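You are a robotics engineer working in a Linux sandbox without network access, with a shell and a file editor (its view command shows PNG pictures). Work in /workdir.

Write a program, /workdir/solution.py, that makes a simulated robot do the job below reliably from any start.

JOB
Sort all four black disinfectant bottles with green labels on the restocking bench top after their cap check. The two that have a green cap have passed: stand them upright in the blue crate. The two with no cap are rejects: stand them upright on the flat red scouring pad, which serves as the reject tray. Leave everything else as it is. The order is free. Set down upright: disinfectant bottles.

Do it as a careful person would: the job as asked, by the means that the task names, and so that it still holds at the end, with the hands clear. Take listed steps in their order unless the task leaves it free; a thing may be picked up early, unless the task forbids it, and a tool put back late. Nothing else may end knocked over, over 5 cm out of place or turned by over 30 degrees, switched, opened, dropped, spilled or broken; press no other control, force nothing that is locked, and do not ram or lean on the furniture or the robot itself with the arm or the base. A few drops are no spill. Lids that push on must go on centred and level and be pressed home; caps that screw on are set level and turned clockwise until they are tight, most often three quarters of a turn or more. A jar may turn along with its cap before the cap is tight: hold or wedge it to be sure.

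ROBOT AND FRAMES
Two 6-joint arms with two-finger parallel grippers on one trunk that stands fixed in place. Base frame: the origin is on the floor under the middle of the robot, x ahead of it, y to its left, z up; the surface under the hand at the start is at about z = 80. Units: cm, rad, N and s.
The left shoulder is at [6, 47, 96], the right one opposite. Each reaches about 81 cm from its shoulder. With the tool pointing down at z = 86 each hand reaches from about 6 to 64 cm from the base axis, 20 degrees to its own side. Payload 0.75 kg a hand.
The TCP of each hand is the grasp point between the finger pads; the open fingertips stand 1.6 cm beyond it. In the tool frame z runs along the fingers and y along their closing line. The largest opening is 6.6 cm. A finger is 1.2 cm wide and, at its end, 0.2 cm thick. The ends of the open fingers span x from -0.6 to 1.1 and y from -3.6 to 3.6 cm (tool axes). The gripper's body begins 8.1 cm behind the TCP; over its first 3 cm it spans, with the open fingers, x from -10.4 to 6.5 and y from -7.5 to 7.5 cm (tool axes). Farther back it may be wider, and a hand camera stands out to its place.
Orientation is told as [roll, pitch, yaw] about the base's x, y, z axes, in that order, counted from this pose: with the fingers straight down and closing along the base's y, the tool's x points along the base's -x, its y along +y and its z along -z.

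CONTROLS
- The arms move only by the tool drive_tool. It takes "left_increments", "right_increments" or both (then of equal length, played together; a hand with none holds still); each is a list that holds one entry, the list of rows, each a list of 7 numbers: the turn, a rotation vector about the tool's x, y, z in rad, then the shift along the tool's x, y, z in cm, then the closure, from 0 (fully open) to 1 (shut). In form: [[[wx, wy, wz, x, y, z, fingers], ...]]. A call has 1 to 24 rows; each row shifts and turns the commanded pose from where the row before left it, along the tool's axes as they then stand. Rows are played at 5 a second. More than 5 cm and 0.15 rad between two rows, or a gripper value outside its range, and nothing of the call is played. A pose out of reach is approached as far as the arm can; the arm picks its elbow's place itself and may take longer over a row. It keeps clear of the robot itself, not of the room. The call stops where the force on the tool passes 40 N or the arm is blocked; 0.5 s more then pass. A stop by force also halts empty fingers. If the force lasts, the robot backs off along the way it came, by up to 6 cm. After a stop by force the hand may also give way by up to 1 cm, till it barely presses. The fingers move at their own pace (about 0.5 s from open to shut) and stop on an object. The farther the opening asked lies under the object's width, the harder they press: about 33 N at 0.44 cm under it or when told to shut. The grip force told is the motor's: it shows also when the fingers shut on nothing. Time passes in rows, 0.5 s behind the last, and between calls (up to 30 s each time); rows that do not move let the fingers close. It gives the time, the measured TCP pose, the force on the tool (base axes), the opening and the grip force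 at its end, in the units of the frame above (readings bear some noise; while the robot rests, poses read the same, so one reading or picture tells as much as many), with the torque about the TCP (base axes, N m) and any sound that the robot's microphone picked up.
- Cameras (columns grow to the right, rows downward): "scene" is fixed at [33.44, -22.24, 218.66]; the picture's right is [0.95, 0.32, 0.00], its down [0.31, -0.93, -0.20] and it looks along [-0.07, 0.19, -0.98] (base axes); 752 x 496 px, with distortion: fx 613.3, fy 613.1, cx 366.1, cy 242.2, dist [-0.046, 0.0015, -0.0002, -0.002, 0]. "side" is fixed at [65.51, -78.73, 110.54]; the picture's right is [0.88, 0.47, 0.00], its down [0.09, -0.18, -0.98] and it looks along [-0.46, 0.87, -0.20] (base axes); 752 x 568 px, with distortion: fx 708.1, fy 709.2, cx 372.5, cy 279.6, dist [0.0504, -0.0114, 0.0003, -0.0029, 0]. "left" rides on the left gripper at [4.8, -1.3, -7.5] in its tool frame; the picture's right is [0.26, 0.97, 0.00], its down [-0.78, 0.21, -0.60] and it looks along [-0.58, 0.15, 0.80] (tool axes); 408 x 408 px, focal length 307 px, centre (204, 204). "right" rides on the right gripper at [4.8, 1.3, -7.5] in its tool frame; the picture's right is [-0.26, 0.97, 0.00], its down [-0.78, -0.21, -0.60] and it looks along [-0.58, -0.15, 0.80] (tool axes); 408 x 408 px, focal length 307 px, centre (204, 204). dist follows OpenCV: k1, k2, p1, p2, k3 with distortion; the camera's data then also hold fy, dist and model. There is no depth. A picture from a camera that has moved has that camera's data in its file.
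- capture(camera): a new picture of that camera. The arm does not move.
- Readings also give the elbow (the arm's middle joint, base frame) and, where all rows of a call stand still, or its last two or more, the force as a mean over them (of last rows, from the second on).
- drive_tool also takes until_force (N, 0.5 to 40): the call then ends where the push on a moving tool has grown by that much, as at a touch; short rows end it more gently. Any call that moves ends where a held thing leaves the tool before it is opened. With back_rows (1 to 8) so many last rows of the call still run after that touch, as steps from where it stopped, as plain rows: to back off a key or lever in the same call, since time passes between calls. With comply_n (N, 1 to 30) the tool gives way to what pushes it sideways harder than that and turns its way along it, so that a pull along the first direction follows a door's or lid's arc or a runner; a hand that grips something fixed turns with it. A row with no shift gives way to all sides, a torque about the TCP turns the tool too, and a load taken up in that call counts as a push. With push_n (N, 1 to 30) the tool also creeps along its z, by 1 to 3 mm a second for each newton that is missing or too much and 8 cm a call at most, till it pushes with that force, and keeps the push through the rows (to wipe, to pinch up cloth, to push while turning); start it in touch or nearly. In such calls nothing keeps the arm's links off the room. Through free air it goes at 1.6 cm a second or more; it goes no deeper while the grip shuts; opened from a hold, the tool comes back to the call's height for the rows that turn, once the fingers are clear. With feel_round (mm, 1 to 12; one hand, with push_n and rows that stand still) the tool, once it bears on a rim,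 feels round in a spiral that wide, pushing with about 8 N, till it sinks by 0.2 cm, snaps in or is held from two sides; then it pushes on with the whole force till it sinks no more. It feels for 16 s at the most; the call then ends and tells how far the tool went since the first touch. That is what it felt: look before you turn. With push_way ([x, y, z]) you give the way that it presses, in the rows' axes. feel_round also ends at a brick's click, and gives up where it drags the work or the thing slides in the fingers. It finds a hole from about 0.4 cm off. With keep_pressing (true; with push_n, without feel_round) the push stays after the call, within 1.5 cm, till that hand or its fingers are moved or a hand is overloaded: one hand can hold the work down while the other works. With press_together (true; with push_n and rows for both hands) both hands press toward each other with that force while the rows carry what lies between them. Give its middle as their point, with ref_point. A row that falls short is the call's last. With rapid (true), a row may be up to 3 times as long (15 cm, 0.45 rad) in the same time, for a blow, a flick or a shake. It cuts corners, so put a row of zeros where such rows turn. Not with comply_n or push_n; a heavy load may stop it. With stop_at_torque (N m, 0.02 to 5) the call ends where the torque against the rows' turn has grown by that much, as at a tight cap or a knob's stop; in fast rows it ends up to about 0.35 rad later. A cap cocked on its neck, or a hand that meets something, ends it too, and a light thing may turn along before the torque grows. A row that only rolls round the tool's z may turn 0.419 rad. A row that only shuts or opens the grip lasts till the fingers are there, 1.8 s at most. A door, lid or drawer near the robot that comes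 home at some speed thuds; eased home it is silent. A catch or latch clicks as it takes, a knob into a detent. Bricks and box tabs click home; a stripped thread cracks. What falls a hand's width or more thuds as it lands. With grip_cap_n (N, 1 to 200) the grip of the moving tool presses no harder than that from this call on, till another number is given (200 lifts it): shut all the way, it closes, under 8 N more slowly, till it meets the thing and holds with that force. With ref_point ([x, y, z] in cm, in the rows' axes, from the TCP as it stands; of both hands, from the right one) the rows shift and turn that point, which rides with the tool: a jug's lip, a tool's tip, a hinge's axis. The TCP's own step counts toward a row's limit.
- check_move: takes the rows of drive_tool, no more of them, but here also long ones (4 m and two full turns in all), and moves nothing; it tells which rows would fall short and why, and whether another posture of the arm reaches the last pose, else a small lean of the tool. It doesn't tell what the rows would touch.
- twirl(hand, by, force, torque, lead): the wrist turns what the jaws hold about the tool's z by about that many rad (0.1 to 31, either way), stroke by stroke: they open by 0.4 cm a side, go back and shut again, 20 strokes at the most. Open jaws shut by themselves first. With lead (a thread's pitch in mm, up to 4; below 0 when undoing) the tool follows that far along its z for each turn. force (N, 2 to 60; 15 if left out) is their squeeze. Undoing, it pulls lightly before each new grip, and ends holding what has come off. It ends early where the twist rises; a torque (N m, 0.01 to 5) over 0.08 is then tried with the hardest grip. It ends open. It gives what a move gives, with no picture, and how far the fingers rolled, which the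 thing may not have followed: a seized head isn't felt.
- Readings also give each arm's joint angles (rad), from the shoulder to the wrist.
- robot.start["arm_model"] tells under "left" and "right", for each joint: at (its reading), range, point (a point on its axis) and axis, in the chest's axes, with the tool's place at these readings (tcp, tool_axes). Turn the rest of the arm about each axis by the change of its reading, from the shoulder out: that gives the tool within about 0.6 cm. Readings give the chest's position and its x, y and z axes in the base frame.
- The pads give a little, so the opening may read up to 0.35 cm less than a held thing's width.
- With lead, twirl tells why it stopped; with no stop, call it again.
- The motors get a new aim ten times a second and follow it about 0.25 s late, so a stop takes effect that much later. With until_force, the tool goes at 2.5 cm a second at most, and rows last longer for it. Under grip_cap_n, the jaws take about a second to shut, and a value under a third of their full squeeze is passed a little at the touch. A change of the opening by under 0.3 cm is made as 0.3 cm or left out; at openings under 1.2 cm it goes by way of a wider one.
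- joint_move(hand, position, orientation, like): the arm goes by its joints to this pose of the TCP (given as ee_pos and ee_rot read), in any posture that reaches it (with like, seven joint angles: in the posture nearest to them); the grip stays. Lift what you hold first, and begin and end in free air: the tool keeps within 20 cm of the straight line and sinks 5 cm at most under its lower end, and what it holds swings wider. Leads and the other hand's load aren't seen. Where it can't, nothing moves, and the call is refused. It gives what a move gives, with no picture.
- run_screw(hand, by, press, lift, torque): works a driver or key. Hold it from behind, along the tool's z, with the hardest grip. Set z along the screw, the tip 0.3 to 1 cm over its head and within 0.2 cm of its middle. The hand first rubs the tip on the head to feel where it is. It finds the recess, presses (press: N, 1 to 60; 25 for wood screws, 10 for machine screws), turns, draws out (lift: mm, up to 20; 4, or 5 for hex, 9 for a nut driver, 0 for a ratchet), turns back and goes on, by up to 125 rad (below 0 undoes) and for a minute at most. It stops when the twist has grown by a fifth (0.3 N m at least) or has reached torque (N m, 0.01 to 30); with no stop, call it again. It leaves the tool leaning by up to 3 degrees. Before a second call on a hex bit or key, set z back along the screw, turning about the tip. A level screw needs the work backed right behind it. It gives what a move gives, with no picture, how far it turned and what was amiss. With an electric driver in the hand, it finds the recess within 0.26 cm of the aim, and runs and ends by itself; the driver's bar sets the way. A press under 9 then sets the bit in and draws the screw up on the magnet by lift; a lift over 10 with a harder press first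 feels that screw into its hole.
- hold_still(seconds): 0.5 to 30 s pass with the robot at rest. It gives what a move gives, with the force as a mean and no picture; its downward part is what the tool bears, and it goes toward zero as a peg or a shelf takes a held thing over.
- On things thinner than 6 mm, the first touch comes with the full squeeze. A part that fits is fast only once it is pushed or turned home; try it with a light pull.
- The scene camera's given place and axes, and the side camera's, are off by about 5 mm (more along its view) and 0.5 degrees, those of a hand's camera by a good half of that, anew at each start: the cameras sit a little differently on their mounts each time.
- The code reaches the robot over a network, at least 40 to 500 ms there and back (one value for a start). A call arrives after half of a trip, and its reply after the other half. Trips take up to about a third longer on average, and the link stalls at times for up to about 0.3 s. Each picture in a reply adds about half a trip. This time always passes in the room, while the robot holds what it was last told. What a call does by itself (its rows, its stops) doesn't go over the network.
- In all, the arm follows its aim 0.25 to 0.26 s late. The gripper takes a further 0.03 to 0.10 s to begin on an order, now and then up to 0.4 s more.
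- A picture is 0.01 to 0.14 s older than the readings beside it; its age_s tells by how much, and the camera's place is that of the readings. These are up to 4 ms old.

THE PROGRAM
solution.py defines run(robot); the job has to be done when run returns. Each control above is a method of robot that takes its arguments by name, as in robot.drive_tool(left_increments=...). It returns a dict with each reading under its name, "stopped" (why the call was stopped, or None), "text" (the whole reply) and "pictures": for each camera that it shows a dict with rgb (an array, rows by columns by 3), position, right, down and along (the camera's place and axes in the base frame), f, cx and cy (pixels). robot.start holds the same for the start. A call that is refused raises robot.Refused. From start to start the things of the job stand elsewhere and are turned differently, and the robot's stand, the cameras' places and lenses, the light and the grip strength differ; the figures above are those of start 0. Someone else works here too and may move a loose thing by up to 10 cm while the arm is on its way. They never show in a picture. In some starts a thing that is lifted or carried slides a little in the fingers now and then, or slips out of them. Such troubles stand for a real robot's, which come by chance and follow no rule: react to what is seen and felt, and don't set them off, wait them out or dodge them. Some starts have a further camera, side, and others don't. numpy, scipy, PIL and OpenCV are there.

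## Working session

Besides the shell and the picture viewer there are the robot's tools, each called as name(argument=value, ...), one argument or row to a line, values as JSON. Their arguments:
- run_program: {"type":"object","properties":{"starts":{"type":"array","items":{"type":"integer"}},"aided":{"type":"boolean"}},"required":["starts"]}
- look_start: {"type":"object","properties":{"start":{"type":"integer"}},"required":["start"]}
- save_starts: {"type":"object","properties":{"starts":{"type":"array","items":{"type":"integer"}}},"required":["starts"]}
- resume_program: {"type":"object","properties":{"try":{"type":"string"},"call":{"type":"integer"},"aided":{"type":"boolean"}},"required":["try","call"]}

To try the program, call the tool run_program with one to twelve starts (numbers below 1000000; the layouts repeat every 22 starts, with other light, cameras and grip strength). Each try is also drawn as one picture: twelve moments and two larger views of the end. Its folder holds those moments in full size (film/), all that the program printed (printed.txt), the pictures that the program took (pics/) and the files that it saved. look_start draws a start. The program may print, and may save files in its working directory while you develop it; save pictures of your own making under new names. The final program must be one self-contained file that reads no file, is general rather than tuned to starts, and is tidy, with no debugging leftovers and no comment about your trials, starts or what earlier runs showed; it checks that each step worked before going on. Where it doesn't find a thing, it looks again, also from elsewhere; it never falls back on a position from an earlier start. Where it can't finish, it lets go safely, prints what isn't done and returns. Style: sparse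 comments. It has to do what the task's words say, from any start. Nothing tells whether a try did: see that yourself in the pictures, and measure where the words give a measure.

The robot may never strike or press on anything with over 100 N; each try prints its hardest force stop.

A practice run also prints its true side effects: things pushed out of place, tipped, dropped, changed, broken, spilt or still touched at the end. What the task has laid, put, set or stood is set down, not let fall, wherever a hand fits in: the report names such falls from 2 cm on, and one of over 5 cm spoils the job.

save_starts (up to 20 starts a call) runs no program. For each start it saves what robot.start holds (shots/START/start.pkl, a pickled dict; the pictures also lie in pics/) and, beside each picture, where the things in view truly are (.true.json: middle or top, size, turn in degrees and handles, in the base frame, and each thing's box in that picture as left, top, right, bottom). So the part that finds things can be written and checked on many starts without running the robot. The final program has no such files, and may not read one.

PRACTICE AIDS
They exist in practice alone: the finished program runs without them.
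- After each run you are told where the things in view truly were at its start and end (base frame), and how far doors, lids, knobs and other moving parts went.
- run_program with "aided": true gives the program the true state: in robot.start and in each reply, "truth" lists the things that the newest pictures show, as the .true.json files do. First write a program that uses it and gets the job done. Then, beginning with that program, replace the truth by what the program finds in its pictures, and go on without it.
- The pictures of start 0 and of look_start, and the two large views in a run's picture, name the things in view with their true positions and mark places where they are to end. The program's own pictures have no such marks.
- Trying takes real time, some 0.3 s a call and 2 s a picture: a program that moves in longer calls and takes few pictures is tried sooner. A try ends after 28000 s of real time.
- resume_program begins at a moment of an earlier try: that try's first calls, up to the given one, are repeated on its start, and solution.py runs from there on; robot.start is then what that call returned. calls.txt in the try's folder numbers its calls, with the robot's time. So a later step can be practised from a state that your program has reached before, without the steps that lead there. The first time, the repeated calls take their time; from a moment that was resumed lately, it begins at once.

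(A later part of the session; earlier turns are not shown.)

run_program(
  starts=[49,101,102,103,104,105,106,107],
)

```text
start 49: the program ran to its end; ended at 191 s after 143 calls; force stops 0; side effects: none; picture: runs/009_start49/film.png
truly, at the start (base frame, cm): pine disinfectant bottle middle [33.5, 16.0, 89.3], turned 67.0 degrees; crate top [63.5, 24.0, 81.2], turned -163.0 degrees; pine disinfectant bottle middle [33.2, -2.4, 89.3], turned -135.0 degrees; pine disinfectant bottle middle [31.9, -19.3, 89.3], turned -10.0 degrees; scouring pad middle [52.9, -11.3, 80.5], turned 61.0 degrees; pine disinfectant bottle middle [47.3, -27.5, 89.3], turned 132.0 degrees; pine disinfectant cap middle [33.5, 16.0, 97.9], turned 67.0 degrees; pine disinfectant cap middle [33.2, -2.4, 97.9], turned -135.0 degrees; plastic crate middle [63.5, 24.0, 86.0], turned -163.0 degrees
truly, at the end (base frame, cm): pine disinfectant bottle middle [56.5, 26.8, 90.5], turned 94.0 degrees; crate top [63.5, 24.0, 81.2], turned -163.0 degrees; pine disinfectant bottle middle [56.1, 17.9, 90.5], turned -105.0 degrees; pine disinfectant bottle middle [50.2, -14.4, 90.1], turned -21.0 degrees; scouring pad middle [53.0, -11.3, 80.4], turned 61.0 degrees; pine disinfectant bottle middle [55.5, -8.7, 90.1], turned 144.0 degrees; bathroom cleaner cap middle [55.0, -65.0, 104.0], turned -95.0 degrees; pine disinfectant cap middle [56.5, 26.8, 99.1], turned 94.0 degrees; bathroom cleaner bottle middle [55.0, -65.0, 92.1], turned -95.0 degrees; pine disinfectant cap middle [56.1, 17.9, 99.1], turned -105.0 degrees; toilet cleaner cap middle [56.4, -77.2, 101.1], turned -85.0 degrees
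truly, parts that move: kitchen scale tare button slides from 0 (shut) to 2 (open) mm: -0 at the start, -0 to -0 on the way, -0 at the end; print key slides from 0 (shut) to 4 (open) mm: -0 at the start, -0 to -0 on the way, -0 at the end; clear key slides from 0 (shut) to 4 (open) mm: -0 at the start, -0 to -0 on the way, -0 at the end; checker power switch turns from 8 (shut) to -8 (open) degrees: -8 at the start, -8 to -8 on the way, -8 at the end; floor soap pump slides from 0 (shut) to 30 (open) mm: -0 at the start, -0 to -0 on the way, -0 at the end
Done: the capped bottles stand in the crate and the open ones on the pad.

start 101: the program ran to its end; ended at 295 s after 153 calls; force stops 0; side effects: none; picture: runs/009_start101/film.png
truly, at the start (base frame, cm): pine disinfectant bottle middle [33.7, 17.0, 89.3], turned -166.0 degrees; crate top [60.5, 27.7, 81.2], turned 85.0 degrees; pine disinfectant bottle middle [30.7, 4.3, 89.3], turned -86.0 degrees; pine disinfectant bottle middle [44.1, 3.1, 89.3], turned -114.0 degrees; scouring pad middle [65.1, -5.1, 80.5], turned -54.0 degrees; pine disinfectant bottle middle [41.0, -14.8, 89.3], turned -129.0 degrees; pine disinfectant cap middle [33.7, 17.0, 97.9], turned -166.0 degrees; pine disinfectant cap middle [30.7, 4.3, 97.9], turned -86.0 degrees; plastic crate middle [60.5, 27.7, 86.0], turned 85.0 degrees
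truly, at the end (base frame, cm): pine disinfectant bottle middle [59.7, 33.7, 90.5], turned -134.0 degrees; crate top [60.5, 27.7, 81.2], turned 85.0 degrees; pine disinfectant bottle middle [55.6, 22.5, 90.5], turned -53.0 degrees; pine disinfectant bottle middle [62.6, -1.5, 90.0], turned -129.0 degrees; scouring pad middle [65.1, -5.1, 80.4], turned -54.0 degrees; pine disinfectant bottle middle [68.0, -7.0, 90.0], turned -138.0 degrees; pine disinfectant cap middle [59.7, 33.7, 99.1], turned -134.0 degrees; bathroom cleaner cap middle [60.0, -65.0, 104.0], turned -95.0 degrees; pine disinfectant cap middle [55.6, 22.5, 99.1], turned -53.0 degrees
truly, parts that move: kitchen scale tare button slides from 0 (shut) to 2 (open) mm: -0 at the start, -0 to -0 on the way, -0 at the end; floor soap pump slides from 0 (shut) to 30 (open) mm: -0 at the start, -0 to -0 on the way, -0 at the end; print key slides from 0 (shut) to 4 (open) mm: -0 at the start, -0 to -0 on the way, -0 at the end; clear key slides from 0 (shut) to 4 (open) mm: -0 at the start, -0 to -0 on the way, -0 at the end
Done: the capped bottles stand in the crate and the open ones on the pad.

start 102: the program ran to its end; ended at 196 s after 150 calls; force stops 0; side effects: none; picture: runs/009_start102/film.png
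truly, at the start (base frame, cm): pine disinfectant bottle middle [29.2, 23.1, 89.3], turned 136.0 degrees; crate top [55.8, 23.7, 81.2], turned 88.0 degrees; pine disinfectant bottle middle [32.5, 3.6, 89.3], turned 105.0 degrees; pine disinfectant bottle middle [45.3, -17.6, 89.3], turned -87.0 degrees; scouring pad middle [58.8, -10.6, 80.5], turned 20.0 degrees; pine disinfectant bottle middle [28.8, -26.5, 89.3], turned -108.0 degrees; pine disinfectant cap middle [32.5, 3.6, 97.9], turned 105.0 degrees; pine disinfectant cap middle [29.2, 23.1, 97.9], turned 136.0 degrees; plastic crate middle [55.8, 23.7, 86.0], turned 88.0 degrees
truly, at the end (base frame, cm): pine disinfectant bottle middle [51.0, 17.4, 90.5], turned 147.0 degrees; crate top [55.8, 23.7, 81.2], turned 88.0 degrees; pine disinfectant bottle middle [56.3, 28.5, 90.5], turned 143.0 degrees; pine disinfectant bottle middle [61.7, -8.6, 90.1], turned -89.0 degrees; scouring pad middle [58.8, -10.6, 80.4], turned 20.0 degrees; pine disinfectant bottle middle [55.5, -12.6, 90.1], turned -117.0 degrees; pine disinfectant cap middle [56.3, 28.5, 99.1], turned 143.0 degrees; bathroom cleaner cap middle [55.0, -70.0, 104.0], turned -95.0 degrees; pine disinfectant cap middle [51.0, 17.4, 99.1], turned 147.0 degrees
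truly, parts that move: kitchen scale tare button slides from 0 (shut) to 2 (open) mm: -0 at the start, -0 to -0 on the way, -0 at the end; print key slides from 0 (shut) to 4 (open) mm: -0 at the start, -0 to -0 on the way, -0 at the end; floor soap pump slides from 0 (shut) to 30 (open) mm: -0 at the start, -0 to -0 on the way, -0 at the end
Done: the capped bottles stand in the crate and the open ones on the pad.

start 103: the program ran to its end; ended at 243 s after 162 calls; force stops 0; side effects: none; picture: runs/009_start103/film.png
truly, at the start (base frame, cm): pine disinfectant bottle middle [26.7, 11.4, 89.3], turned 72.0 degrees; crate top [52.3, 17.0, 81.2], turned -90.0 degrees; pine disinfectant bottle middle [34.3, -5.3, 89.3], turned -18.0 degrees; pine disinfectant bottle middle [35.4, -15.9, 89.3], turned 63.0 degrees; scouring pad middle [51.4, -23.4, 80.5], turned -124.0 degrees; pine disinfectant bottle middle [28.4, -37.6, 89.3], turned 98.0 degrees; pine disinfectant cap middle [26.7, 11.4, 97.9], turned 72.0 degrees; pine disinfectant cap middle [34.3, -5.3, 97.9], turned -18.0 degrees; plastic crate middle [52.3, 17.0, 86.0], turned -90.0 degrees; kitchen scale tare button middle [73.7, -27.5, 81.9], slid to -0.0 (shut 0.0, open 0.2)
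truly, at the end (base frame, cm): pine disinfectant bottle middle [53.0, 23.3, 90.5], turned 107.0 degrees; crate top [52.3, 17.0, 81.2], turned -90.0 degrees; pine disinfectant bottle middle [52.4, 12.7, 90.5], turned 8.0 degrees; pine disinfectant bottle middle [49.1, -26.3, 90.1], turned 43.0 degrees; scouring pad middle [51.6, -23.3, 80.4], turned -124.0 degrees; pine disinfectant bottle middle [54.1, -21.0, 90.1], turned 104.0 degrees; bathroom cleaner cap middle [55.0, -65.0, 104.0], turned -95.0 degrees; pine disinfectant cap middle [53.0, 23.3, 99.1], turned 107.0 degrees; bathroom cleaner bottle middle [55.0, -65.0, 92.1], turned -95.0 degrees
truly, parts that move: kitchen scale tare button slides from 0 (shut) to 2 (open) mm: -0 at the start, -0 to -0 on the way, -0 at the end; print key slides from 0 (shut) to 4 (open) mm: -0 at the start, -0 to -0 on the way, -0 at the end; clear key slides from 0 (shut) to 4 (open) mm: -0 at the start, -0 to -0 on the way, -0 at the end; checker power switch turns from 8 (shut) to -8 (open) degrees: -8 at the start, -8 to -8 on the way, -8 at the end; floor soap pump slides from 0 (shut) to 30 (open) mm: -0 at the start, -0 to -0 on the way, -0 at the end
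Done: the capped bottles stand in the crate and the open ones on the pad.

start 104: the program ran to its end; ended at 358 s after 213 calls; force stops 0; side effects: none; picture: runs/009_start104/film.png
truly, at the start (base frame, cm): pine disinfectant bottle middle [44.0, 5.4, 89.3], turned 13.0 degrees; crate top [59.2, 29.9, 81.2], turned 157.0 degrees; pine disinfectant bottle middle [29.2, -9.5, 89.3], turned 176.0 degrees; pine disinfectant bottle middle [38.0, -14.3, 89.3], turned 57.0 degrees; scouring pad middle [54.7, -7.2, 80.5], turned 9.0 degrees; pine disinfectant bottle middle [40.0, -27.9, 89.3], turned 16.0 degrees; pine disinfectant cap middle [29.2, -9.5, 97.9], turned 176.0 degrees; pine disinfectant cap middle [44.0, 5.4, 97.9], turned 13.0 degrees; plastic crate middle [59.2, 29.9, 86.0], turned 157.0 degrees
truly, at the end (base frame, cm): pine disinfectant bottle middle [53.9, 32.8, 90.5], turned 34.0 degrees; crate top [59.2, 29.9, 81.2], turned 157.0 degrees; pine disinfectant bottle middle [61.5, 24.5, 90.5], turned -139.0 degrees; pine disinfectant bottle middle [51.0, -9.5, 90.1], turned 45.0 degrees; scouring pad middle [54.7, -7.2, 80.4], turned 9.0 degrees; pine disinfectant bottle middle [58.0, -6.2, 90.1], turned 28.0 degrees; bathroom cleaner cap middle [55.0, -60.0, 104.0], turned -95.0 degrees; pine disinfectant cap middle [53.9, 32.8, 99.1], turned 34.0 degrees; bathroom cleaner bottle middle [55.0, -60.0, 92.1], turned -95.0 degrees; toilet cleaner cap middle [56.4, -72.2, 101.1], turned -85.0 degrees; pine disinfectant cap middle [61.5, 24.5, 99.1], turned -139.0 degrees
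truly, parts that move: print key slides from 0 (shut) to 4 (open) mm: -0 at the start, -0 to -0 on the way, -0 at the end; kitchen scale tare button slides from 0 (shut) to 2 (open) mm: -0 at the start, -0 to -0 on the way, -0 at the end; clear key slides from 0 (shut) to 4 (open) mm: -0 at the start, -0 to -0 on the way, -0 at the end; checker power switch turns from 8 (shut) to -8 (open) degrees: -8 at the start, -8 to -8 on the way, -8 at the end; floor soap pump slides from 0 (shut) to 30 (open) mm: -0 at the start, -0 to -0 on the way, -0 at the end
Looking again: stopped in row 9 (right hand): the held thing left the tool; the commanded pose is now the measured one
Looking again: stopped in row 9 (left hand): the held thing left the tool; the commanded pose is now the measured one
Looking again: stopped in row 8 (left hand): the held thing left the tool; the commanded pose is now the measured one
Looking again: stopped in row 9 (left hand): the held thing left the tool; the commanded pose is now the measured one
Done: the capped bottles stand in the crate and the open ones on the pad.

start 105: the program ran to its end; ended at 223 s after 162 calls; force stops 0; side effects: none; picture: runs/009_start105/film.png
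truly, at the start (base frame, cm): pine disinfectant bottle middle [34.3, 30.0, 89.3], turned 170.0 degrees; crate top [54.6, 22.0, 81.2], turned -90.0 degrees; pine disinfectant bottle middle [32.6, 5.0, 89.3], turned 63.0 degrees; pine disinfectant bottle middle [35.4, -14.8, 89.3], turned -61.0 degrees; scouring pad middle [59.5, -17.3, 80.5], turned 124.0 degrees; pine disinfectant bottle middle [39.0, -27.9, 89.3], turned -2.0 degrees; pine disinfectant cap middle [32.6, 5.0, 97.9], turned 63.0 degrees; pine disinfectant cap middle [34.3, 30.0, 97.9], turned 170.0 degrees; plastic crate middle [54.6, 22.0, 86.0], turned -90.0 degrees
truly, at the end (base frame, cm): pine disinfectant bottle middle [49.7, 16.2, 90.5], turned 167.0 degrees; crate top [54.6, 22.0, 81.2], turned -90.0 degrees; pine disinfectant bottle middle [54.4, 26.8, 90.5], turned 98.0 degrees; pine disinfectant bottle middle [61.6, -20.8, 90.0], turned -80.0 degrees; scouring pad middle [59.6, -17.3, 80.4], turned 124.0 degrees; pine disinfectant bottle middle [57.2, -14.5, 90.0], turned 0.0 degrees; pine disinfectant cap middle [54.4, 26.8, 99.1], turned 98.0 degrees; bathroom cleaner cap middle [60.0, -60.0, 104.0], turned -95.0 degrees; pine disinfectant cap middle [49.7, 16.2, 99.1], turned 167.0 degrees; bathroom cleaner bottle middle [60.0, -60.0, 92.1], turned -95.0 degrees
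truly, parts that move: kitchen scale tare button slides from 0 (shut) to 2 (open) mm: -0 at the start, -0 to -0 on the way, -0 at the end; print key slides from 0 (shut) to 4 (open) mm: -0 at the start, -0 to -0 on the way, -0 at the end; clear key slides from 0 (shut) to 4 (open) mm: -0 at the start, -0 to -0 on the way, -0 at the end; checker power switch turns from 8 (shut) to -8 (open) degrees: -8 at the start, -8 to -8 on the way, -8 at the end; floor soap pump slides from 0 (shut) to 30 (open) mm: -0 at the start, -0 to -0 on the way, -0 at the end
Looking again: stopped in row 9 (right hand): the held thing left the tool; the commanded pose is now the measured one
Done: the capped bottles stand in the crate and the open ones on the pad.

start 106: the program ran to its end; ended at 836 s after 558 calls; force stops 1, the hardest at 40 N; side effects: pine tipped; picture: runs/009_start106/film.png
truly, at the start (base frame, cm): pine disinfectant bottle middle [32.8, 6.4, 89.3], turned 119.0 degrees; crate top [63.4, 24.8, 81.2], turned 21.0 degrees; pine disinfectant bottle middle [35.7, -12.1, 89.3], turned -70.0 degrees; pine disinfectant bottle middle [49.0, -17.2, 89.3], turned -88.0 degrees; scouring pad middle [69.0, -25.7, 80.5], turned -11.0 degrees; pine disinfectant bottle middle [40.2, -32.9, 89.3], turned 122.0 degrees; pine disinfectant cap middle [32.8, 6.4, 97.9], turned 119.0 degrees; pine disinfectant cap middle [35.7, -12.1, 97.9], turned -70.0 degrees
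truly, at the end (base frame, cm): pine disinfectant bottle middle [59.0, 23.6, 90.5], turned 153.0 degrees; crate top [63.4, 24.8, 81.2], turned 21.0 degrees; pine disinfectant bottle middle [72.0, -24.6, 90.1], turned -88.0 degrees; scouring pad middle [69.2, -25.6, 80.4], turned -11.0 degrees; pine disinfectant bottle middle [64.5, -26.7, 90.1], turned 125.0 degrees; bathroom cleaner cap middle [60.0, -65.0, 104.0], turned -95.0 degrees; pine disinfectant cap middle [59.0, 23.6, 99.1], turned 153.0 degrees
truly, parts that move: kitchen scale tare button slides from 0 (shut) to 2 (open) mm: -0 at the start, -0 to -0 on the way, -0 at the end; print key slides from 0 (shut) to 4 (open) mm: -0 at the start, -0 to -0 on the way, -0 at the end; clear key slides from 0 (shut) to 4 (open) mm: -0 at the start, -0 to -0 on the way, -0 at the end; checker power switch turns from 8 (shut) to -8 (open) degrees: -8 at the start, -8 to -8 on the way, -8 at the end; floor soap pump slides from 0 (shut) to 30 (open) mm: -0 at the start, -0 to -0 on the way, -0 at the end; label printer lid turns from 0 (shut) to 105 (open) degrees: -0 at the start, -0 to -0 on the way, -0 at the end; checker wall switch turns from 8 (shut) to -8 (open) degrees: -8 at the start, -8 to -8 on the way, -8 at the end
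Still holding the bottle: stopped in row 3 (right hand): the force on the tool passed its limit at 40 N (the readings are from after the stop); the commanded pose is now the measured one
Looking again: stopped in row 10 (right hand): the held thing left the tool; the commanded pose is now the measured one
Looking again: stopped in row 10 (right hand): the held thing left the tool; the commanded pose is now the measured one
Looking again: stopped in row 7 (right hand): the held thing left the tool; the commanded pose is now the measured one
Looking again: stopped in row 4 (left hand): the held thing left the tool; the commanded pose is now the measured one
Not done: the open bottle at [ 64.6 -27.1] is not on the pad.
Not done: the open bottle at [ 72.2 -25.1] is not on the pad.
Not done: could not find a capped bottle.

start 107: the program ran to its end; ended at 287 s after 187 calls; force stops 0; side effects: none; picture: runs/009_start107/film.png
truly, at the start (base frame, cm): pine disinfectant bottle middle [39.1, 26.3, 89.3], turned -159.0 degrees; crate top [62.0, 32.9, 81.2], turned -93.0 degrees; pine disinfectant bottle middle [43.4, 5.0, 89.3], turned -48.0 degrees; pine disinfectant bottle middle [41.8, -4.9, 89.3], turned 148.0 degrees; scouring pad middle [58.9, -17.6, 80.5], turned 136.0 degrees; pine disinfectant bottle middle [45.0, -24.3, 89.3], turned -83.0 degrees; pine disinfectant cap middle [43.4, 5.0, 97.9], turned -48.0 degrees; pine disinfectant cap middle [39.1, 26.3, 97.9], turned -159.0 degrees
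truly, at the end (base frame, cm): pine disinfectant bottle middle [56.5, 28.6, 90.5], turned -147.0 degrees; crate top [62.0, 32.9, 81.2], turned -93.0 degrees; pine disinfectant bottle middle [61.8, 38.1, 90.5], turned -8.0 degrees; pine disinfectant bottle middle [55.0, -16.0, 90.0], turned 130.0 degrees; scouring pad middle [59.0, -17.6, 80.4], turned 136.0 degrees; pine disinfectant bottle middle [61.7, -19.8, 90.0], turned -88.0 degrees; pine disinfectant cap middle [56.5, 28.6, 99.1], turned -147.0 degrees; pine disinfectant cap middle [61.8, 38.1, 99.1], turned -8.0 degrees; bathroom cleaner cap middle [65.0, -60.0, 104.0], turned -95.0 degrees
truly, parts that move: kitchen scale tare button slides from 0 (shut) to 2 (open) mm: -0 at the start, -0 to -0 on the way, -0 at the end; print key slides from 0 (shut) to 4 (open) mm: -0 at the start, -0 to -0 on the way, -0 at the end; clear key slides from 0 (shut) to 4 (open) mm: -0 at the start, -0 to -0 on the way, -0 at the end; checker power switch turns from 8 (shut) to -8 (open) degrees: -8 at the start, -8 to -8 on the way, -8 at the end
Looking again: stopped in row 9 (right hand): the held thing left the tool; the commanded pose is now the measured one
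Done: the capped bottles stand in the crate and the open ones on the pad.
```

```bash
cd /workdir && python3 dev/summ.py 'runs/009*'
```

```text
101 | r70 -0.4,-0.1 w2.6 d0.1 | r60 -0.3,-0.3 w2.7 d-0.1 | l20 -0.2,0.2 w3.4 d0.2 | l15 -0.3,0.3 w3.4 d0.2 [[4.02,0.11],[-3.63,-0.88]]
102 | r50 -0.1,0.1 w2.8 d0.1 | r30 -0.3,0.5 w2.7 d-0.2 | l15 -0.4,0.1 w3.4 d0.4 | l15 -0.3,0.5 w3.4 wk0.48 d0.1 [[-3.86,-1.02],[3.2,0.63]]
103 | r15 -0.5,0.4 w2.7 d-0.4 | r15 -0.3,0.2 w2.8 d-0.4 | l15 -0.6,0.2 w3.4 d0.0 | l25 -0.5,0.1 w3.4 d0.0 [[3.75,-0.6],[-3.45,0.42]]
104 | r45 -0.1,0.1 w2.7 d-0.2 | r25 !carry_to  the held thing left the to | r25 -0.2,0.6 w2.7 d-0.1 | l15 !carry_to  the held thing left the to | l15 !carry_to  the held thing left the to | l15 -0.5,0.5 w3.4 d-0.1 | l30 !carry_to  the held thing left the to | l30 -0.2,0.6 w3.4 d-0.3 [[3.38,0.81],[-3.92,-1.28]]
105 | r35 !carry_to  the held thing left the to | r35 -0.0,0.4 w2.7 SLID[0.1 0.9] d-0.3 | r30 -0.5,0.3 w2.8 d-0.2 | l15 -0.2,0.8 w3.5 d0.3 | l15 -0.3,0.5 w3.4 wk0.5 d0.1 [[-3.28,0.55],[3.6,0.94]]
106 | r55 -0.2,0.1 w2.8 d-0.2 | r55 -0.2,-0.0 w2.8 !touch_down  the force on the tool pa d-0.1 | r35 !carry_to  the held thing left the to | r35 !carry_to  the held thing left the to | r55 -0.2,0.2 w2.8 d-0.1 | r55 -0.3,0.2 w2.8 d-0.2 | r55 1.6,0.8 w2.4 d-0.6 | r55 -0.1,-0.0 w2.7 d-0.2 | r55 -0.1,0.0 w2.7 d0.2 | r55 1.6,1.3 w2.6 d-0.7 | r60 1.7,0.7 w2.4 d-0.5 | r60 !carry_to  the held thing left the to | r60 -0.1,-0.2 w2.7 d0.1 | r35 -0.1,0.4 w2.7 d-0.2 | l25 -0.2,0.6 w3.5 d0.1 | l45 !carry_to  the held thing left the to [[-0.7,-2.23],[1.89,5.11]]
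107 | r30 0.7,2.0 w2.6 d0.1 | r35 -0.1,0.4 w2.7 d0.0 | r25 !carry_to  the held thing left the to | r25 -0.1,0.3 w2.8 d-0.3 | l20 -0.2,1.0 w3.4 wk0.49 d0.2 | l15 -0.2,0.4 w3.4 wk0.5 d0.2 [[-2.75,-0.53],[4.23,1.32]]
49 | r35 0.0,0.3 w2.7 SLID[0.2 0.8] d0.4 | r15 -0.2,0.4 w2.8 d-0.2 | l15 -0.3,0.6 w3.4 d-0.0 | l25 -0.4,0.8 w3.4 d-0.1 [[3.89,-0.99],[-3.6,0.97]]
```

```bash
cd /workdir && ls && ls runs | tail -20 && cat parts/10_head.py parts/20_see.py
```

```text
dev
parts
pics
runs
shots
solution.py
start0
005_start9
006_start47
006_start49
006_start54
006_start60
007_start47
007_start49
007_start54
007_start60
008_start13
008_start4
008_start49
009_start101
009_start102
009_start103
009_start104
009_start105
009_start106
009_start107
009_start49
"""Sort four disinfectant bottles: capped ones into the crate, open ones onto the pad."""
from contextlib import suppress
from copy import copy
from dataclasses import dataclass, replace
from itertools import product

import cv2
import numpy as np
from scipy.ndimage import binary_fill_holes, map_coordinates
from scipy.optimize import minimize
from scipy.sparse import coo_matrix
from scipy.sparse.csgraph import dijkstra
from scipy.spatial.transform import Rotation

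BENCH_Z = 80.0
PAD_HALF, PAD_TOP = np.array([7.5, 5.0]), BENCH_Z + 0.9
CRATE_HALF, CRATE_INNER = np.array([17.0, 13.0]), np.array([15.1, 11.1])
CRATE_FLOOR, CRATE_RIM = BENCH_Z + 1.2, BENCH_Z + 12.0
BODY_R = 3.1
GRIP_HEIGHT = 17.7
UP = np.array([0.0, 0.0, 1.0])
NOWHERE = np.array([500.0, 0.0, 0.0])


@dataclass(eq=False)
class Bottle:
    foot: np.ndarray
    capped: bool


@dataclass
class World:
    bottles: list
    pad: np.ndarray  # x, y, heading of the long side
    crate: np.ndarray

    def without(self, bottle):
        return replace(self, bottles=[b for b in self.bottles if b is not bottle])

    def lacks(self, capped):
        return 2 - sum(b.capped == capped for b in self.bottles)


def norm(v):
    return np.linalg.norm(v, axis=-1)


def unit(v):
    return v / np.maximum(norm(v), 1e-9)[..., None]


def planar_axes(frame):
    c, s = np.cos(frame[2]), np.sin(frame[2])
    return np.array([[c, s], [-s, c]])


def to_local(frame, xy):
    return (xy[..., :2] - frame[:2]) @ planar_axes(frame).T


def to_base(frame, local):
    return frame[:2] + np.asarray(local) @ planar_axes(frame)


def outside(frame, half, xy):
    """Signed distance from a rectangle."""
    over = np.abs(to_local(frame, xy)) - half
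    return norm(np.maximum(over, 0)) + np.minimum(over.max(-1), 0)


def floor_height(world, xy):
    on_pad = np.where(outside(world.pad, PAD_HALF, xy) < 0, PAD_TOP, BENCH_Z)
    return np.where(outside(world.crate, CRATE_HALF, xy) < 0, CRATE_FLOOR, on_pad)


def distance(xy, places):
    return min((norm(xy[:2] - place[:2]) for place in places), default=np.inf)


# Seeing

DARK, LABEL, CAP, RED, BLUE = range(5)
# Circles (height, radius) whose hulls make up a bottle.
BODY = [(0.1, 2.7), (0.7, 3.08), (11.9, 3.1), (13.9, 2.8), (16.3, 1.4)]
NECK = [(16.3, 1.35), (18.6, 1.35)]
LID = [(16.8, 1.8), (18.8, 1.8), (19.0, 1.65)]
LABEL_R, LABEL_LOW, LABEL_HIGH = 3.0, 3.6, 11.0
# Tool frame, y counted from a finger's inner face: its silhouette in the hand camera, and its root.
FINGER_EDGE = np.array([(1.34, 1.38, -1.17), (0.86, 0.0, 1.5), (-0.1, -0.05, 1.4), (-1.11, 0.22, -1.44)])
FINGER_ROOT = np.array([(-1.7, 0.2, -5.0), (1.7, 3.5, -5.0), (-1.7, 3.5, -5.0)])
SEARCH_X, SEARCH_Y = (23.0, 82.0), (-56.0, 56.0)


class View:
    def __init__(self, picture):
        self.eye = np.array(picture["position"], float)
        self.frame = np.array([picture["right"], picture["down"], picture["along"]], float)
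        self.focal = np.array([picture["f"], picture.get("fy", picture["f"])])
        self.centre = np.array([picture["cx"], picture["cy"]]) - 0.5
        self.lens = picture.get("dist", np.zeros(5))
        r, g, b = cv2.split(cv2.GaussianBlur(np.float32(picture["rgb"]), (0, 0), 0.8))
        bright = np.maximum(np.maximum(r, g), b) + 10
        self.maps = np.dstack([
            np.log(np.percentile(bright, 70) / bright) / 0.7,
            np.clip(np.minimum(np.minimum(g - b, 2.5 * (r - b)), 5 * (g - r)) / (0.45 * bright), 0, 1.5),
            np.clip(np.minimum(np.minimum(g - r, 1.8 * (g - b)), g + 2 * b - 3 * r) / (0.45 * bright), 0, 1.5),
            np.clip(np.minimum(r - b, r + b - 2 * g) / (0.45 * bright), 0, 1.5) * (r > b),
            np.clip(np.minimum(b - r, 1.5 * b - 2 * g + 0.5 * r) / (0.36 * bright), 0, 1.5)]).astype(np.float32)
        self.hidden = np.zeros(r.shape, np.uint8)

    def project(self, points):
        local = (points - self.eye) @ self.frame.T
        x, y = np.moveaxis(np.clip(local[..., :2] / np.maximum(local[..., 2:], 0.5), -1.5, 1.5), -1, 0)
        k1, k2, p1, p2, k3 = self.lens
        r2 = x * x + y * y
        gain = 1 + r2 * (k1 + r2 * (k2 + r2 * k3)) + 2 * p1 * y + 2 * p2 * x
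        return np.stack([x * gain + p2 * r2, y * gain + p1 * r2], -1) * self.focal + self.centre

    def pixels_per_cm(self, points):
        return self.focal[0] / np.maximum((points - self.eye) @ self.frame[2], 1.0)

    def at(self, pixels, kind):
        where = np.broadcast_arrays(pixels[..., 1], pixels[..., 0], kind)
        return map_coordinates(self.maps, where, order=1, mode="nearest")

    def shows(self, pixels):
        return map_coordinates(self.hidden, [pixels[..., 1], pixels[..., 0]], order=0, cval=1) == 0

    def cover(self, mask, points, grow=1):
        hull = cv2.convexHull(np.int32(self.project(points).round()))
        cv2.fillConvexPoly(mask, hull, 1)
        cv2.polylines(mask, [hull], True, 1, grow)

    def hide_balls(self, centres, radii):
        for centre, radius in zip(centres, radii + 1.2):
            if unit(centre - self.eye) @ self.frame[2] > 0.6:
                pixel = np.int32(self.project(centre)).tolist()
                cv2.circle(self.hidden, pixel, int(radius * self.pixels_per_cm(centre)), 1, -1)


def rings(circles, foot, axis=UP, count=40):
    first = unit(np.cross(axis, [0.01, 1.0, 0.02] if abs(axis[1]) < 0.8 else [1.0, 0.0, 0.0]))
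    angle = np.linspace(0, 2 * np.pi, count, endpoint=False)[:, None]
    spokes = np.cos(angle) * first + np.sin(angle) * np.cross(axis, first)
    return np.vstack([foot + height * axis + radius * spokes for height, radius in circles])


def outline(view, foot, axis, capped):
    """Points on a bottle's visible edges, their outward normals in the picture and the colour inside."""
    solids = [rings(circles, foot, axis) for circles in (BODY, LID if capped else NECK)]
    shadows = [np.float32(view.project(solid)) for solid in solids]
    hulls = [cv2.convexHull(shadow, returnPoints=False)[:, 0] for shadow in shadows]

    def clear_of(part, points):
        hull = shadows[part][hulls[part]]
        return np.array([cv2.pointPolygonTest(hull, p, True) < -1 for p in view.project(points).tolist()], bool)

    edges = []
    for part, (solid, shadow, hull) in enumerate(zip(solids, shadows, hulls)):
        loop = np.r_[hull, hull[0]]
        run = np.r_[0, np.cumsum(norm(np.diff(shadow[loop], axis=0)))]
        marks = np.linspace(0, run[-1], 40 if part else 90, endpoint=False)
        near = view.pixels_per_cm(solid[loop])
        points = np.stack([np.interp(marks, run, c * near) / np.interp(marks, run, near) for c in solid[loop].T], -1)
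        pixels = view.project(points)
        normals = unit(np.roll(pixels, -1, 0) - np.roll(pixels, 1, 0))[:, ::-1] * [1, -1]
        normals *= np.sign((normals * (pixels - pixels.mean(0))).sum())
        height = (points - foot) @ axis
        kinds = np.where((height > LABEL_LOW) & (height < LABEL_HIGH), LABEL, CAP if part and capped else DARK)
        keep = clear_of(1 - part, points) | (kinds == CAP)
        edges.append((points[keep], normals[keep], kinds[keep]))
    for height, way in ((LABEL_LOW, -1), (LABEL_HIGH, 1)):
        points = rings([(height, LABEL_R)], foot, axis)
        facing = (unit(points - foot - height * axis) * unit(view.eye - points)).sum(-1) > 0.2
        points = points[facing & clear_of(1, points)]
        edges.append((points, unit(view.project(points + way * axis) - view.project(points)),
                      np.full(len(points), LABEL)))
    points, normals, kinds = (np.concatenate(column) for column in zip(*edges))
    if norm(np.cross(axis, unit(view.eye - foot))) < 0.15:
        kinds[kinds == LABEL] = DARK
    return points, normals, kinds


def edge_support(view, points, normals, kinds, reach):
    """Share of the edge points in view at which the picture changes as it should."""
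    pixels = view.project(points)
    step = view.at(pixels - reach * normals, kinds) - view.at(pixels + reach * normals, kinds)
    seen = view.shows(pixels)
    return (np.clip(step / 0.5, -0.5, 1) * seen).sum(-1) / (seen.sum(-1) + 4)


def edge_step(view, points, normals, kinds, span, offset, spread, levers):
    """Improve an offset (shift x, y, z, tilt x, y) by the picture's edges within span pixels of the points."""
    pixels = view.project(points)
    steps = np.arange(-span, span + 0.01, 0.5)
    line = pixels[:, None] + steps[:, None] * normals[:, None]
    fall = view.at(line - normals[:, None], kinds[:, None]) - view.at(line + normals[:, None], kinds[:, None])
    vote = np.maximum(fall * np.exp(-0.5 * (steps / span) ** 2), 1e-3) ** 6
    miss = vote @ steps / vote.sum(1)
    weight = np.clip(fall.max(1) / 0.2 - 0.3, 0, 1) * view.shows(pixels)
    slope = np.stack([((view.project(points + 0.01 * e) - pixels) * normals).sum(-1) / 0.01 for e in np.eye(3)], -1)
    slope = np.c_[slope, slope[:, :2] * levers]
    prior, change = np.diag(12 / np.square(spread)), np.zeros(5)
    for _ in range(4):
        trust = weight / (1 + ((miss - slope @ change) / (0.3 * span)) ** 2) ** 2
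        change = np.linalg.solve(slope.T * trust @ slope + prior, slope.T @ (trust * miss) - prior @ offset)
    return offset + change


def fit_bottle(view, neck, capped, spread, reach, shift=(0, 0, 0)):
    """Fit a bottle's outline. spread: how far the neck (x, y, z) and the axis (x, y) may be off."""
    def placed():
        axis = unit(np.r_[offset[3:], 1])
        return neck + offset[:3] - GRIP_HEIGHT * axis, axis

    offset = np.r_[shift, 0.0, 0.0]
    for share in (1.0, 0.7, 0.5, 0.3, 0.2, 0.15):
        foot, axis = placed()
        edges = outline(view, foot, axis, capped)
        span = max(share * reach * view.pixels_per_cm(neck), 2.5)
        offset = edge_step(view, *edges, span, offset, spread, ((edges[0] - foot) @ axis - GRIP_HEIGHT)[:, None])
    foot, axis = placed()
    return neck + offset[:3], axis, edge_support(view, *outline(view, foot, axis, capped), 2.5)


def likeness(view, feet):
    """How well the colours at these places suit an upright bottle, and how much of it is in view."""
    sight = unit(view.eye - feet - 9 * UP)
    toward = unit(sight * [1, 1, 0] + 1e-6)
    across = np.cross(UP, toward)
    height, radius, rise, turn = np.array([
        (*band, turn) for turn in np.radians(np.arange(0, 360, 40)) for band in
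        [(1.8, 3.1, 0), (4.8, 3, 0), (7.3, 3, 0), (9.8, 3, 0), (12.7, 3, 0.15), (15, 2.1, 0.55)]]).T[..., None]
    spokes = np.cos(turn) * toward[:, None] + np.sin(turn) * across[:, None]
    pixels = view.project(feet[:, None] + height * UP + radius * spokes)
    area = np.maximum(((np.cos(rise) * spokes + np.sin(rise) * UP) * sight[:, None]).sum(-1) - 0.1, 0) * radius[:, 0]
    labelled = (height[:, 0] > LABEL_LOW) & (height[:, 0] < LABEL_HIGH)
    green, cap = (np.clip(2 * view.at(pixels, kind), 0, 1) for kind in (LABEL, CAP))
    sides = [feet + z * UP + 4.3 * way * across for z in (2, 12) for way in (-1, 1)]
    ends = [feet + z * UP + way * (3.2 * np.cross(sight, across) + 3 * across * side)
            for z, way in ((0, -1), (14, 1)) for side in (-1, 1)]
    around = np.percentile(view.at(view.project(np.stack(sides + ends, 1)), DARK), 40, axis=1)
    black = np.clip((view.at(pixels, DARK) - np.maximum(around, 0.4)[:, None]) / 0.7, 0, 1)
    match = np.where(labelled, green, np.maximum(black * (1 - green), cap * (height[:, 0] > 12)))
    seen = area * view.shows(pixels)
    return (match * seen).sum(1) / (seen.sum(1) + 1e-6), seen.sum(1) / area.sum(1)


def cap_share(view, feet):
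    crown = rings([(18.0, 0.6), (18.8, 1.0)], np.zeros(3), count=8)
    return np.mean(view.at(view.project(feet[..., None, :] + crown), CAP) > 0.5, -1)


def obscured(view, bottle, world):
    """The view without what the crate's walls and nearer bottles hide of this bottle."""
    view = copy(view)
    view.hidden = view.hidden.copy()
    for other in world.bottles:
        if norm((other.foot - view.eye)[:2]) < norm((bottle.foot - view.eye)[:2]):
            cover_bottle(view, view.hidden, other)
    corners = crate_box(world.crate)
    for a, b in ((0, 1), (1, 2), (2, 3), (3, 0)):
        facing = np.cross(corners[b] - corners[a], UP)
        if ((view.eye - corners[a]) @ facing) * ((bottle.foot - corners[a]) @ facing) < 0:
            view.cover(view.hidden, corners[[a, b, a + 4, b + 4]], 5)
    return view


def examine(view, bottle, world, reach=0.8):
    """The bottle as fitted to a far view, how well it matches, and the share of it that is in sight."""
    view = obscured(view, bottle, world)
    neck = np.r_[bottle.foot[:2], floor_height(world, bottle.foot) + GRIP_HEIGHT]
    neck, _, edges = fit_bottle(view, neck, bottle.capped, [2 * reach, 2 * reach, 1e-3, 1e-4, 1e-4], reach)
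    foot = neck - GRIP_HEIGHT * UP
    (match,), (seen,) = likeness(view, foot[None])
    return Bottle(foot, bottle.capped), match * edges, seen


def bottle_candidates(view, world):
    xy = np.stack(np.meshgrid(np.arange(*SEARCH_X), np.arange(*SEARCH_Y)), -1).reshape(-1, 2)
    feet = np.c_[xy, floor_height(world, xy)]
    match, seen = likeness(view, feet)
    cap = cap_share(view, feet)
    promise = match * np.minimum(seen / 0.5, 1) * np.maximum(outside(world.crate, CRATE_HALF, xy) > 1.5, 2 * cap)
    candidates = []
    while len(candidates) < 16 and promise.max() > 0.35:
        best = promise.argmax()
        promise[norm(xy - xy[best]) < 3.5] = 0
        candidates.append(examine(view, Bottle(feet[best], bool(cap[best] > 0.25)), world, 1.2)[0])
    return [b for b in candidates if b.foot[0] > SEARCH_X[0]]


def spot_bottles(view, world, hints, doubts):
    """Add the bottles that the world lacks. hints: bottles seen before; doubts: places found empty."""
    def rate(candidate):
        bottle, score, seen = examine(view, candidate, world)
        expected = distance(bottle.foot, [h.foot for h in hints if h.capped == bottle.capped]) < 2
        doubted = sum(norm((place - bottle.foot)[:2]) < 2 for place in doubts)
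        cap = cap_share(view, bottle.foot)
        score *= min(seen / 0.3, 1) * (1.7 * cap if bottle.capped else 1 - cap)
        return bottle, score * 1.7 ** expected * 0.55 ** doubted

    world, first = replace(world, bottles=list(world.bottles)), len(world.bottles)
    candidates = hints + bottle_candidates(view, world)
    while True:
        taken = [b.foot for b in world.bottles]
        rated = [rate(b) for b in candidates if world.lacks(b.capped)]
        rated = [(b, score) for b, score in rated if distance(b.foot, taken) > 5.3]
        best, score = max(rated, key=lambda pair: pair[1], default=(None, 0))
        if score < 0.3:
            break
        world.bottles.append(best)
        candidates = [b for b, _ in rated]
    for i in range(first, len(world.bottles)):
        world.bottles[i] = examine(view, world.bottles[i], world)[0]
    return world


def cover_bottle(view, mask, bottle, grow=3):
    for circles in (BODY, LID):
        view.cover(mask, rings(circles, bottle.foot), grow)


def box(frame, half, top, taper=0.0):
    corners = np.array([[-1, -1], [-1, 1], [1, 1], [1, -1]])
    return np.vstack([np.c_[to_base(frame, corners * (half - inset)), np.full(4, z)]
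                      for inset, z in ((taper, BENCH_Z), (0, top))])


def pad_box(frame):
    return box(frame, PAD_HALF, PAD_TOP)


def crate_box(frame):
    return box(frame, CRATE_HALF, CRATE_RIM, 1.0)


def spot_box(view, colour, corners, hidden):
    """Place and heading of a coloured box, or NOWHERE."""
    mask = np.uint8(view.maps[..., colour] > 0.5)
    closed = cv2.morphologyEx(cv2.morphologyEx(mask, cv2.MORPH_OPEN, np.ones((3, 3))), cv2.MORPH_CLOSE, np.ones((5, 5)))
    inside = np.maximum(np.clip(2 * view.maps[..., colour] - 0.6, 0, 1), binary_fill_holes(closed) & (closed == 0))
    weight = np.where(hidden, inside, 2 * inside - 1)
    running = np.pad(np.cumsum(weight, 1), ((1, 1), (1, 0)))
    share = (np.arange(40)[:, None, None] + 0.5) / 40

    def fill(frame):
        hull = cv2.convexHull(np.float32(view.project(corners(frame))))[:, 0].astype(float)
        sides = np.roll(hull, -1, 0) - hull
        line = hull + share * sides
        total = map_coordinates(running, [line[..., 1] + 1, line[..., 0] + 0.5], order=1, mode="nearest")
        return total.mean(0) @ sides[:, 1], line[..., 0].mean(0) @ sides[:, 1]

    shape = corners(np.zeros(3))
    xy = np.stack(np.meshgrid(np.arange(*SEARCH_X), np.arange(*SEARCH_Y)), -1)
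    pixels = view.project(np.dstack([xy, np.full(xy.shape[:2], shape[:, 2].mean())]))
    plan = map_coordinates(inside, [pixels[..., 1], pixels[..., 0]], order=1)
    middle = xy.reshape(-1, 2)[cv2.GaussianBlur(plan, (0, 0), 0.7 * shape[:, 1].max(), borderType=cv2.BORDER_CONSTANT).argmax()]

    def climb(frame, size, tries):
        simplex = frame + size * np.vstack([np.zeros(3), np.diag([1, 1, 0.1])])
        return minimize(lambda f: -fill(f)[0], frame, method="Nelder-Mead",
                        options={"initial_simplex": simplex, "maxfev": tries, "xatol": 0.005, "fatol": 0.5})

    rough = min((climb(np.r_[middle, turn], 2.5, 70) for turn in np.arange(6) * np.pi / 6), key=lambda r: r.fun)
    frame = climb(rough.x, 0.5, 150).x
    total, area = fill(frame)
    return frame if total > 0.15 * area > 20 and frame[0] < SEARCH_X[1] else NOWHERE


def spot_pad(view, world):
    hidden = view.hidden | (view.maps[..., [LABEL, CAP, BLUE]].max(-1) > 0.4) | (view.maps[..., DARK] > 1.3)
    for bottle in world.bottles:
        cover_bottle(view, hidden, bottle)
    return spot_box(view, RED, pad_box, hidden)


def spot_missing(view, world, hints, doubts):
    """Add what this view shows of the things that the world still lacks."""
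    if world.crate is NOWHERE:
        world = replace(world, crate=spot_box(view, BLUE, crate_box, view.hidden))
    if world.pad is not NOWHERE:
        return spot_bottles(view, world, hints, doubts)
    world = spot_bottles(view, replace(world, pad=spot_pad(view, world)), hints, doubts)
    return replace(world, pad=spot_pad(view, world))


def spot_changes(view, world):
    """Bring the world up to date from a partly hidden view, going only by what shows at a new place."""
    def latest(colour, corners, old, new):
        before, after = np.zeros((2, *view.hidden.shape), np.uint8)
        view.cover(before, corners(old), 7)
        view.cover(after, corners(new))
        gained = np.sum((view.maps[..., colour] > 0.5) & (after > before))
        return new if new is not NOWHERE and gained > 3 * view.pixels_per_cm(corners(old)[0]) ** 2 else old

    world = replace(world, pad=latest(RED, pad_box, world.pad, spot_pad(view, world)),
                    crate=latest(BLUE, crate_box, world.crate, spot_box(view, BLUE, crate_box, view.hidden)))
    known = [b.foot for b in world.bottles]
    rated = [examine(view, b, world) for b in bottle_candidates(view, replace(world, bottles=[]))]
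    new = [b for b, score, seen in rated if score > 0.45 and seen > 0.5 and distance(b.foot, known) > 2]
    return replace(world, bottles=world.bottles + new)


def hide_fingers(view, tcp, axes, width):
    for side in (-1, 1):
        corners = (np.vstack([FINGER_EDGE, FINGER_ROOT]) + [0, width / 2, 0]) * [1, side, 1]
        view.cover(view.hidden, tcp + corners @ axes.T, 11)


def mounting_error(view, tcp, axes):
    """How far a hand camera sits from its given place, in the tool frame, going by the open fingers."""
    points, normals = [], []
    for side in (-1, 1):
        corners = tcp + ((FINGER_EDGE + [0, 3.3, 0]) * [1, side, 1]) @ axes.T
        for a, b, count in zip(corners, corners[1:], (16, 10, 16)):
            points += list(np.linspace(a, b, count + 2)[1:-1])
            normals += [side * unit(view.project(b) - view.project(a))[::-1] * [-1, 1]] * count
    offset = np.zeros(5)
    for span in (22, 16, 10, 6, 4):
        offset = edge_step(view, points + offset[:3], np.array(normals), np.full(len(points), DARK), span,
                           offset, np.full(5, 0.4), 0)
    return -offset[:3] @ axes


def sight_bottle(view, neck, capped, reach):
    """Neck and axis of a bottle close to the camera, within reach of the given neck, and the fit's support."""
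    span = np.arange(-reach, reach + 0.01, reach / 7)
    shifts = np.array([s for s in product(span, span, np.arange(-2.5, 2.1, 0.5)) if norm(s[:2]) <= reach])
    points, normals, kinds = outline(view, neck - GRIP_HEIGHT * UP, UP, capped)
    promise = edge_support(view, points + shifts[:, None], normals, kinds, 0.4 * view.pixels_per_cm(neck))
    fits = []
    for _ in range(3):
        shift = shifts[promise.argmax()]
        promise[norm(shifts - shift) < 0.4 * reach] = -1
        fits.append(fit_bottle(view, neck, capped, [reach, reach, 1.5, 0.08, 0.08], 0.6, shift))
    return max(fits, key=lambda fit: fit[2])
```

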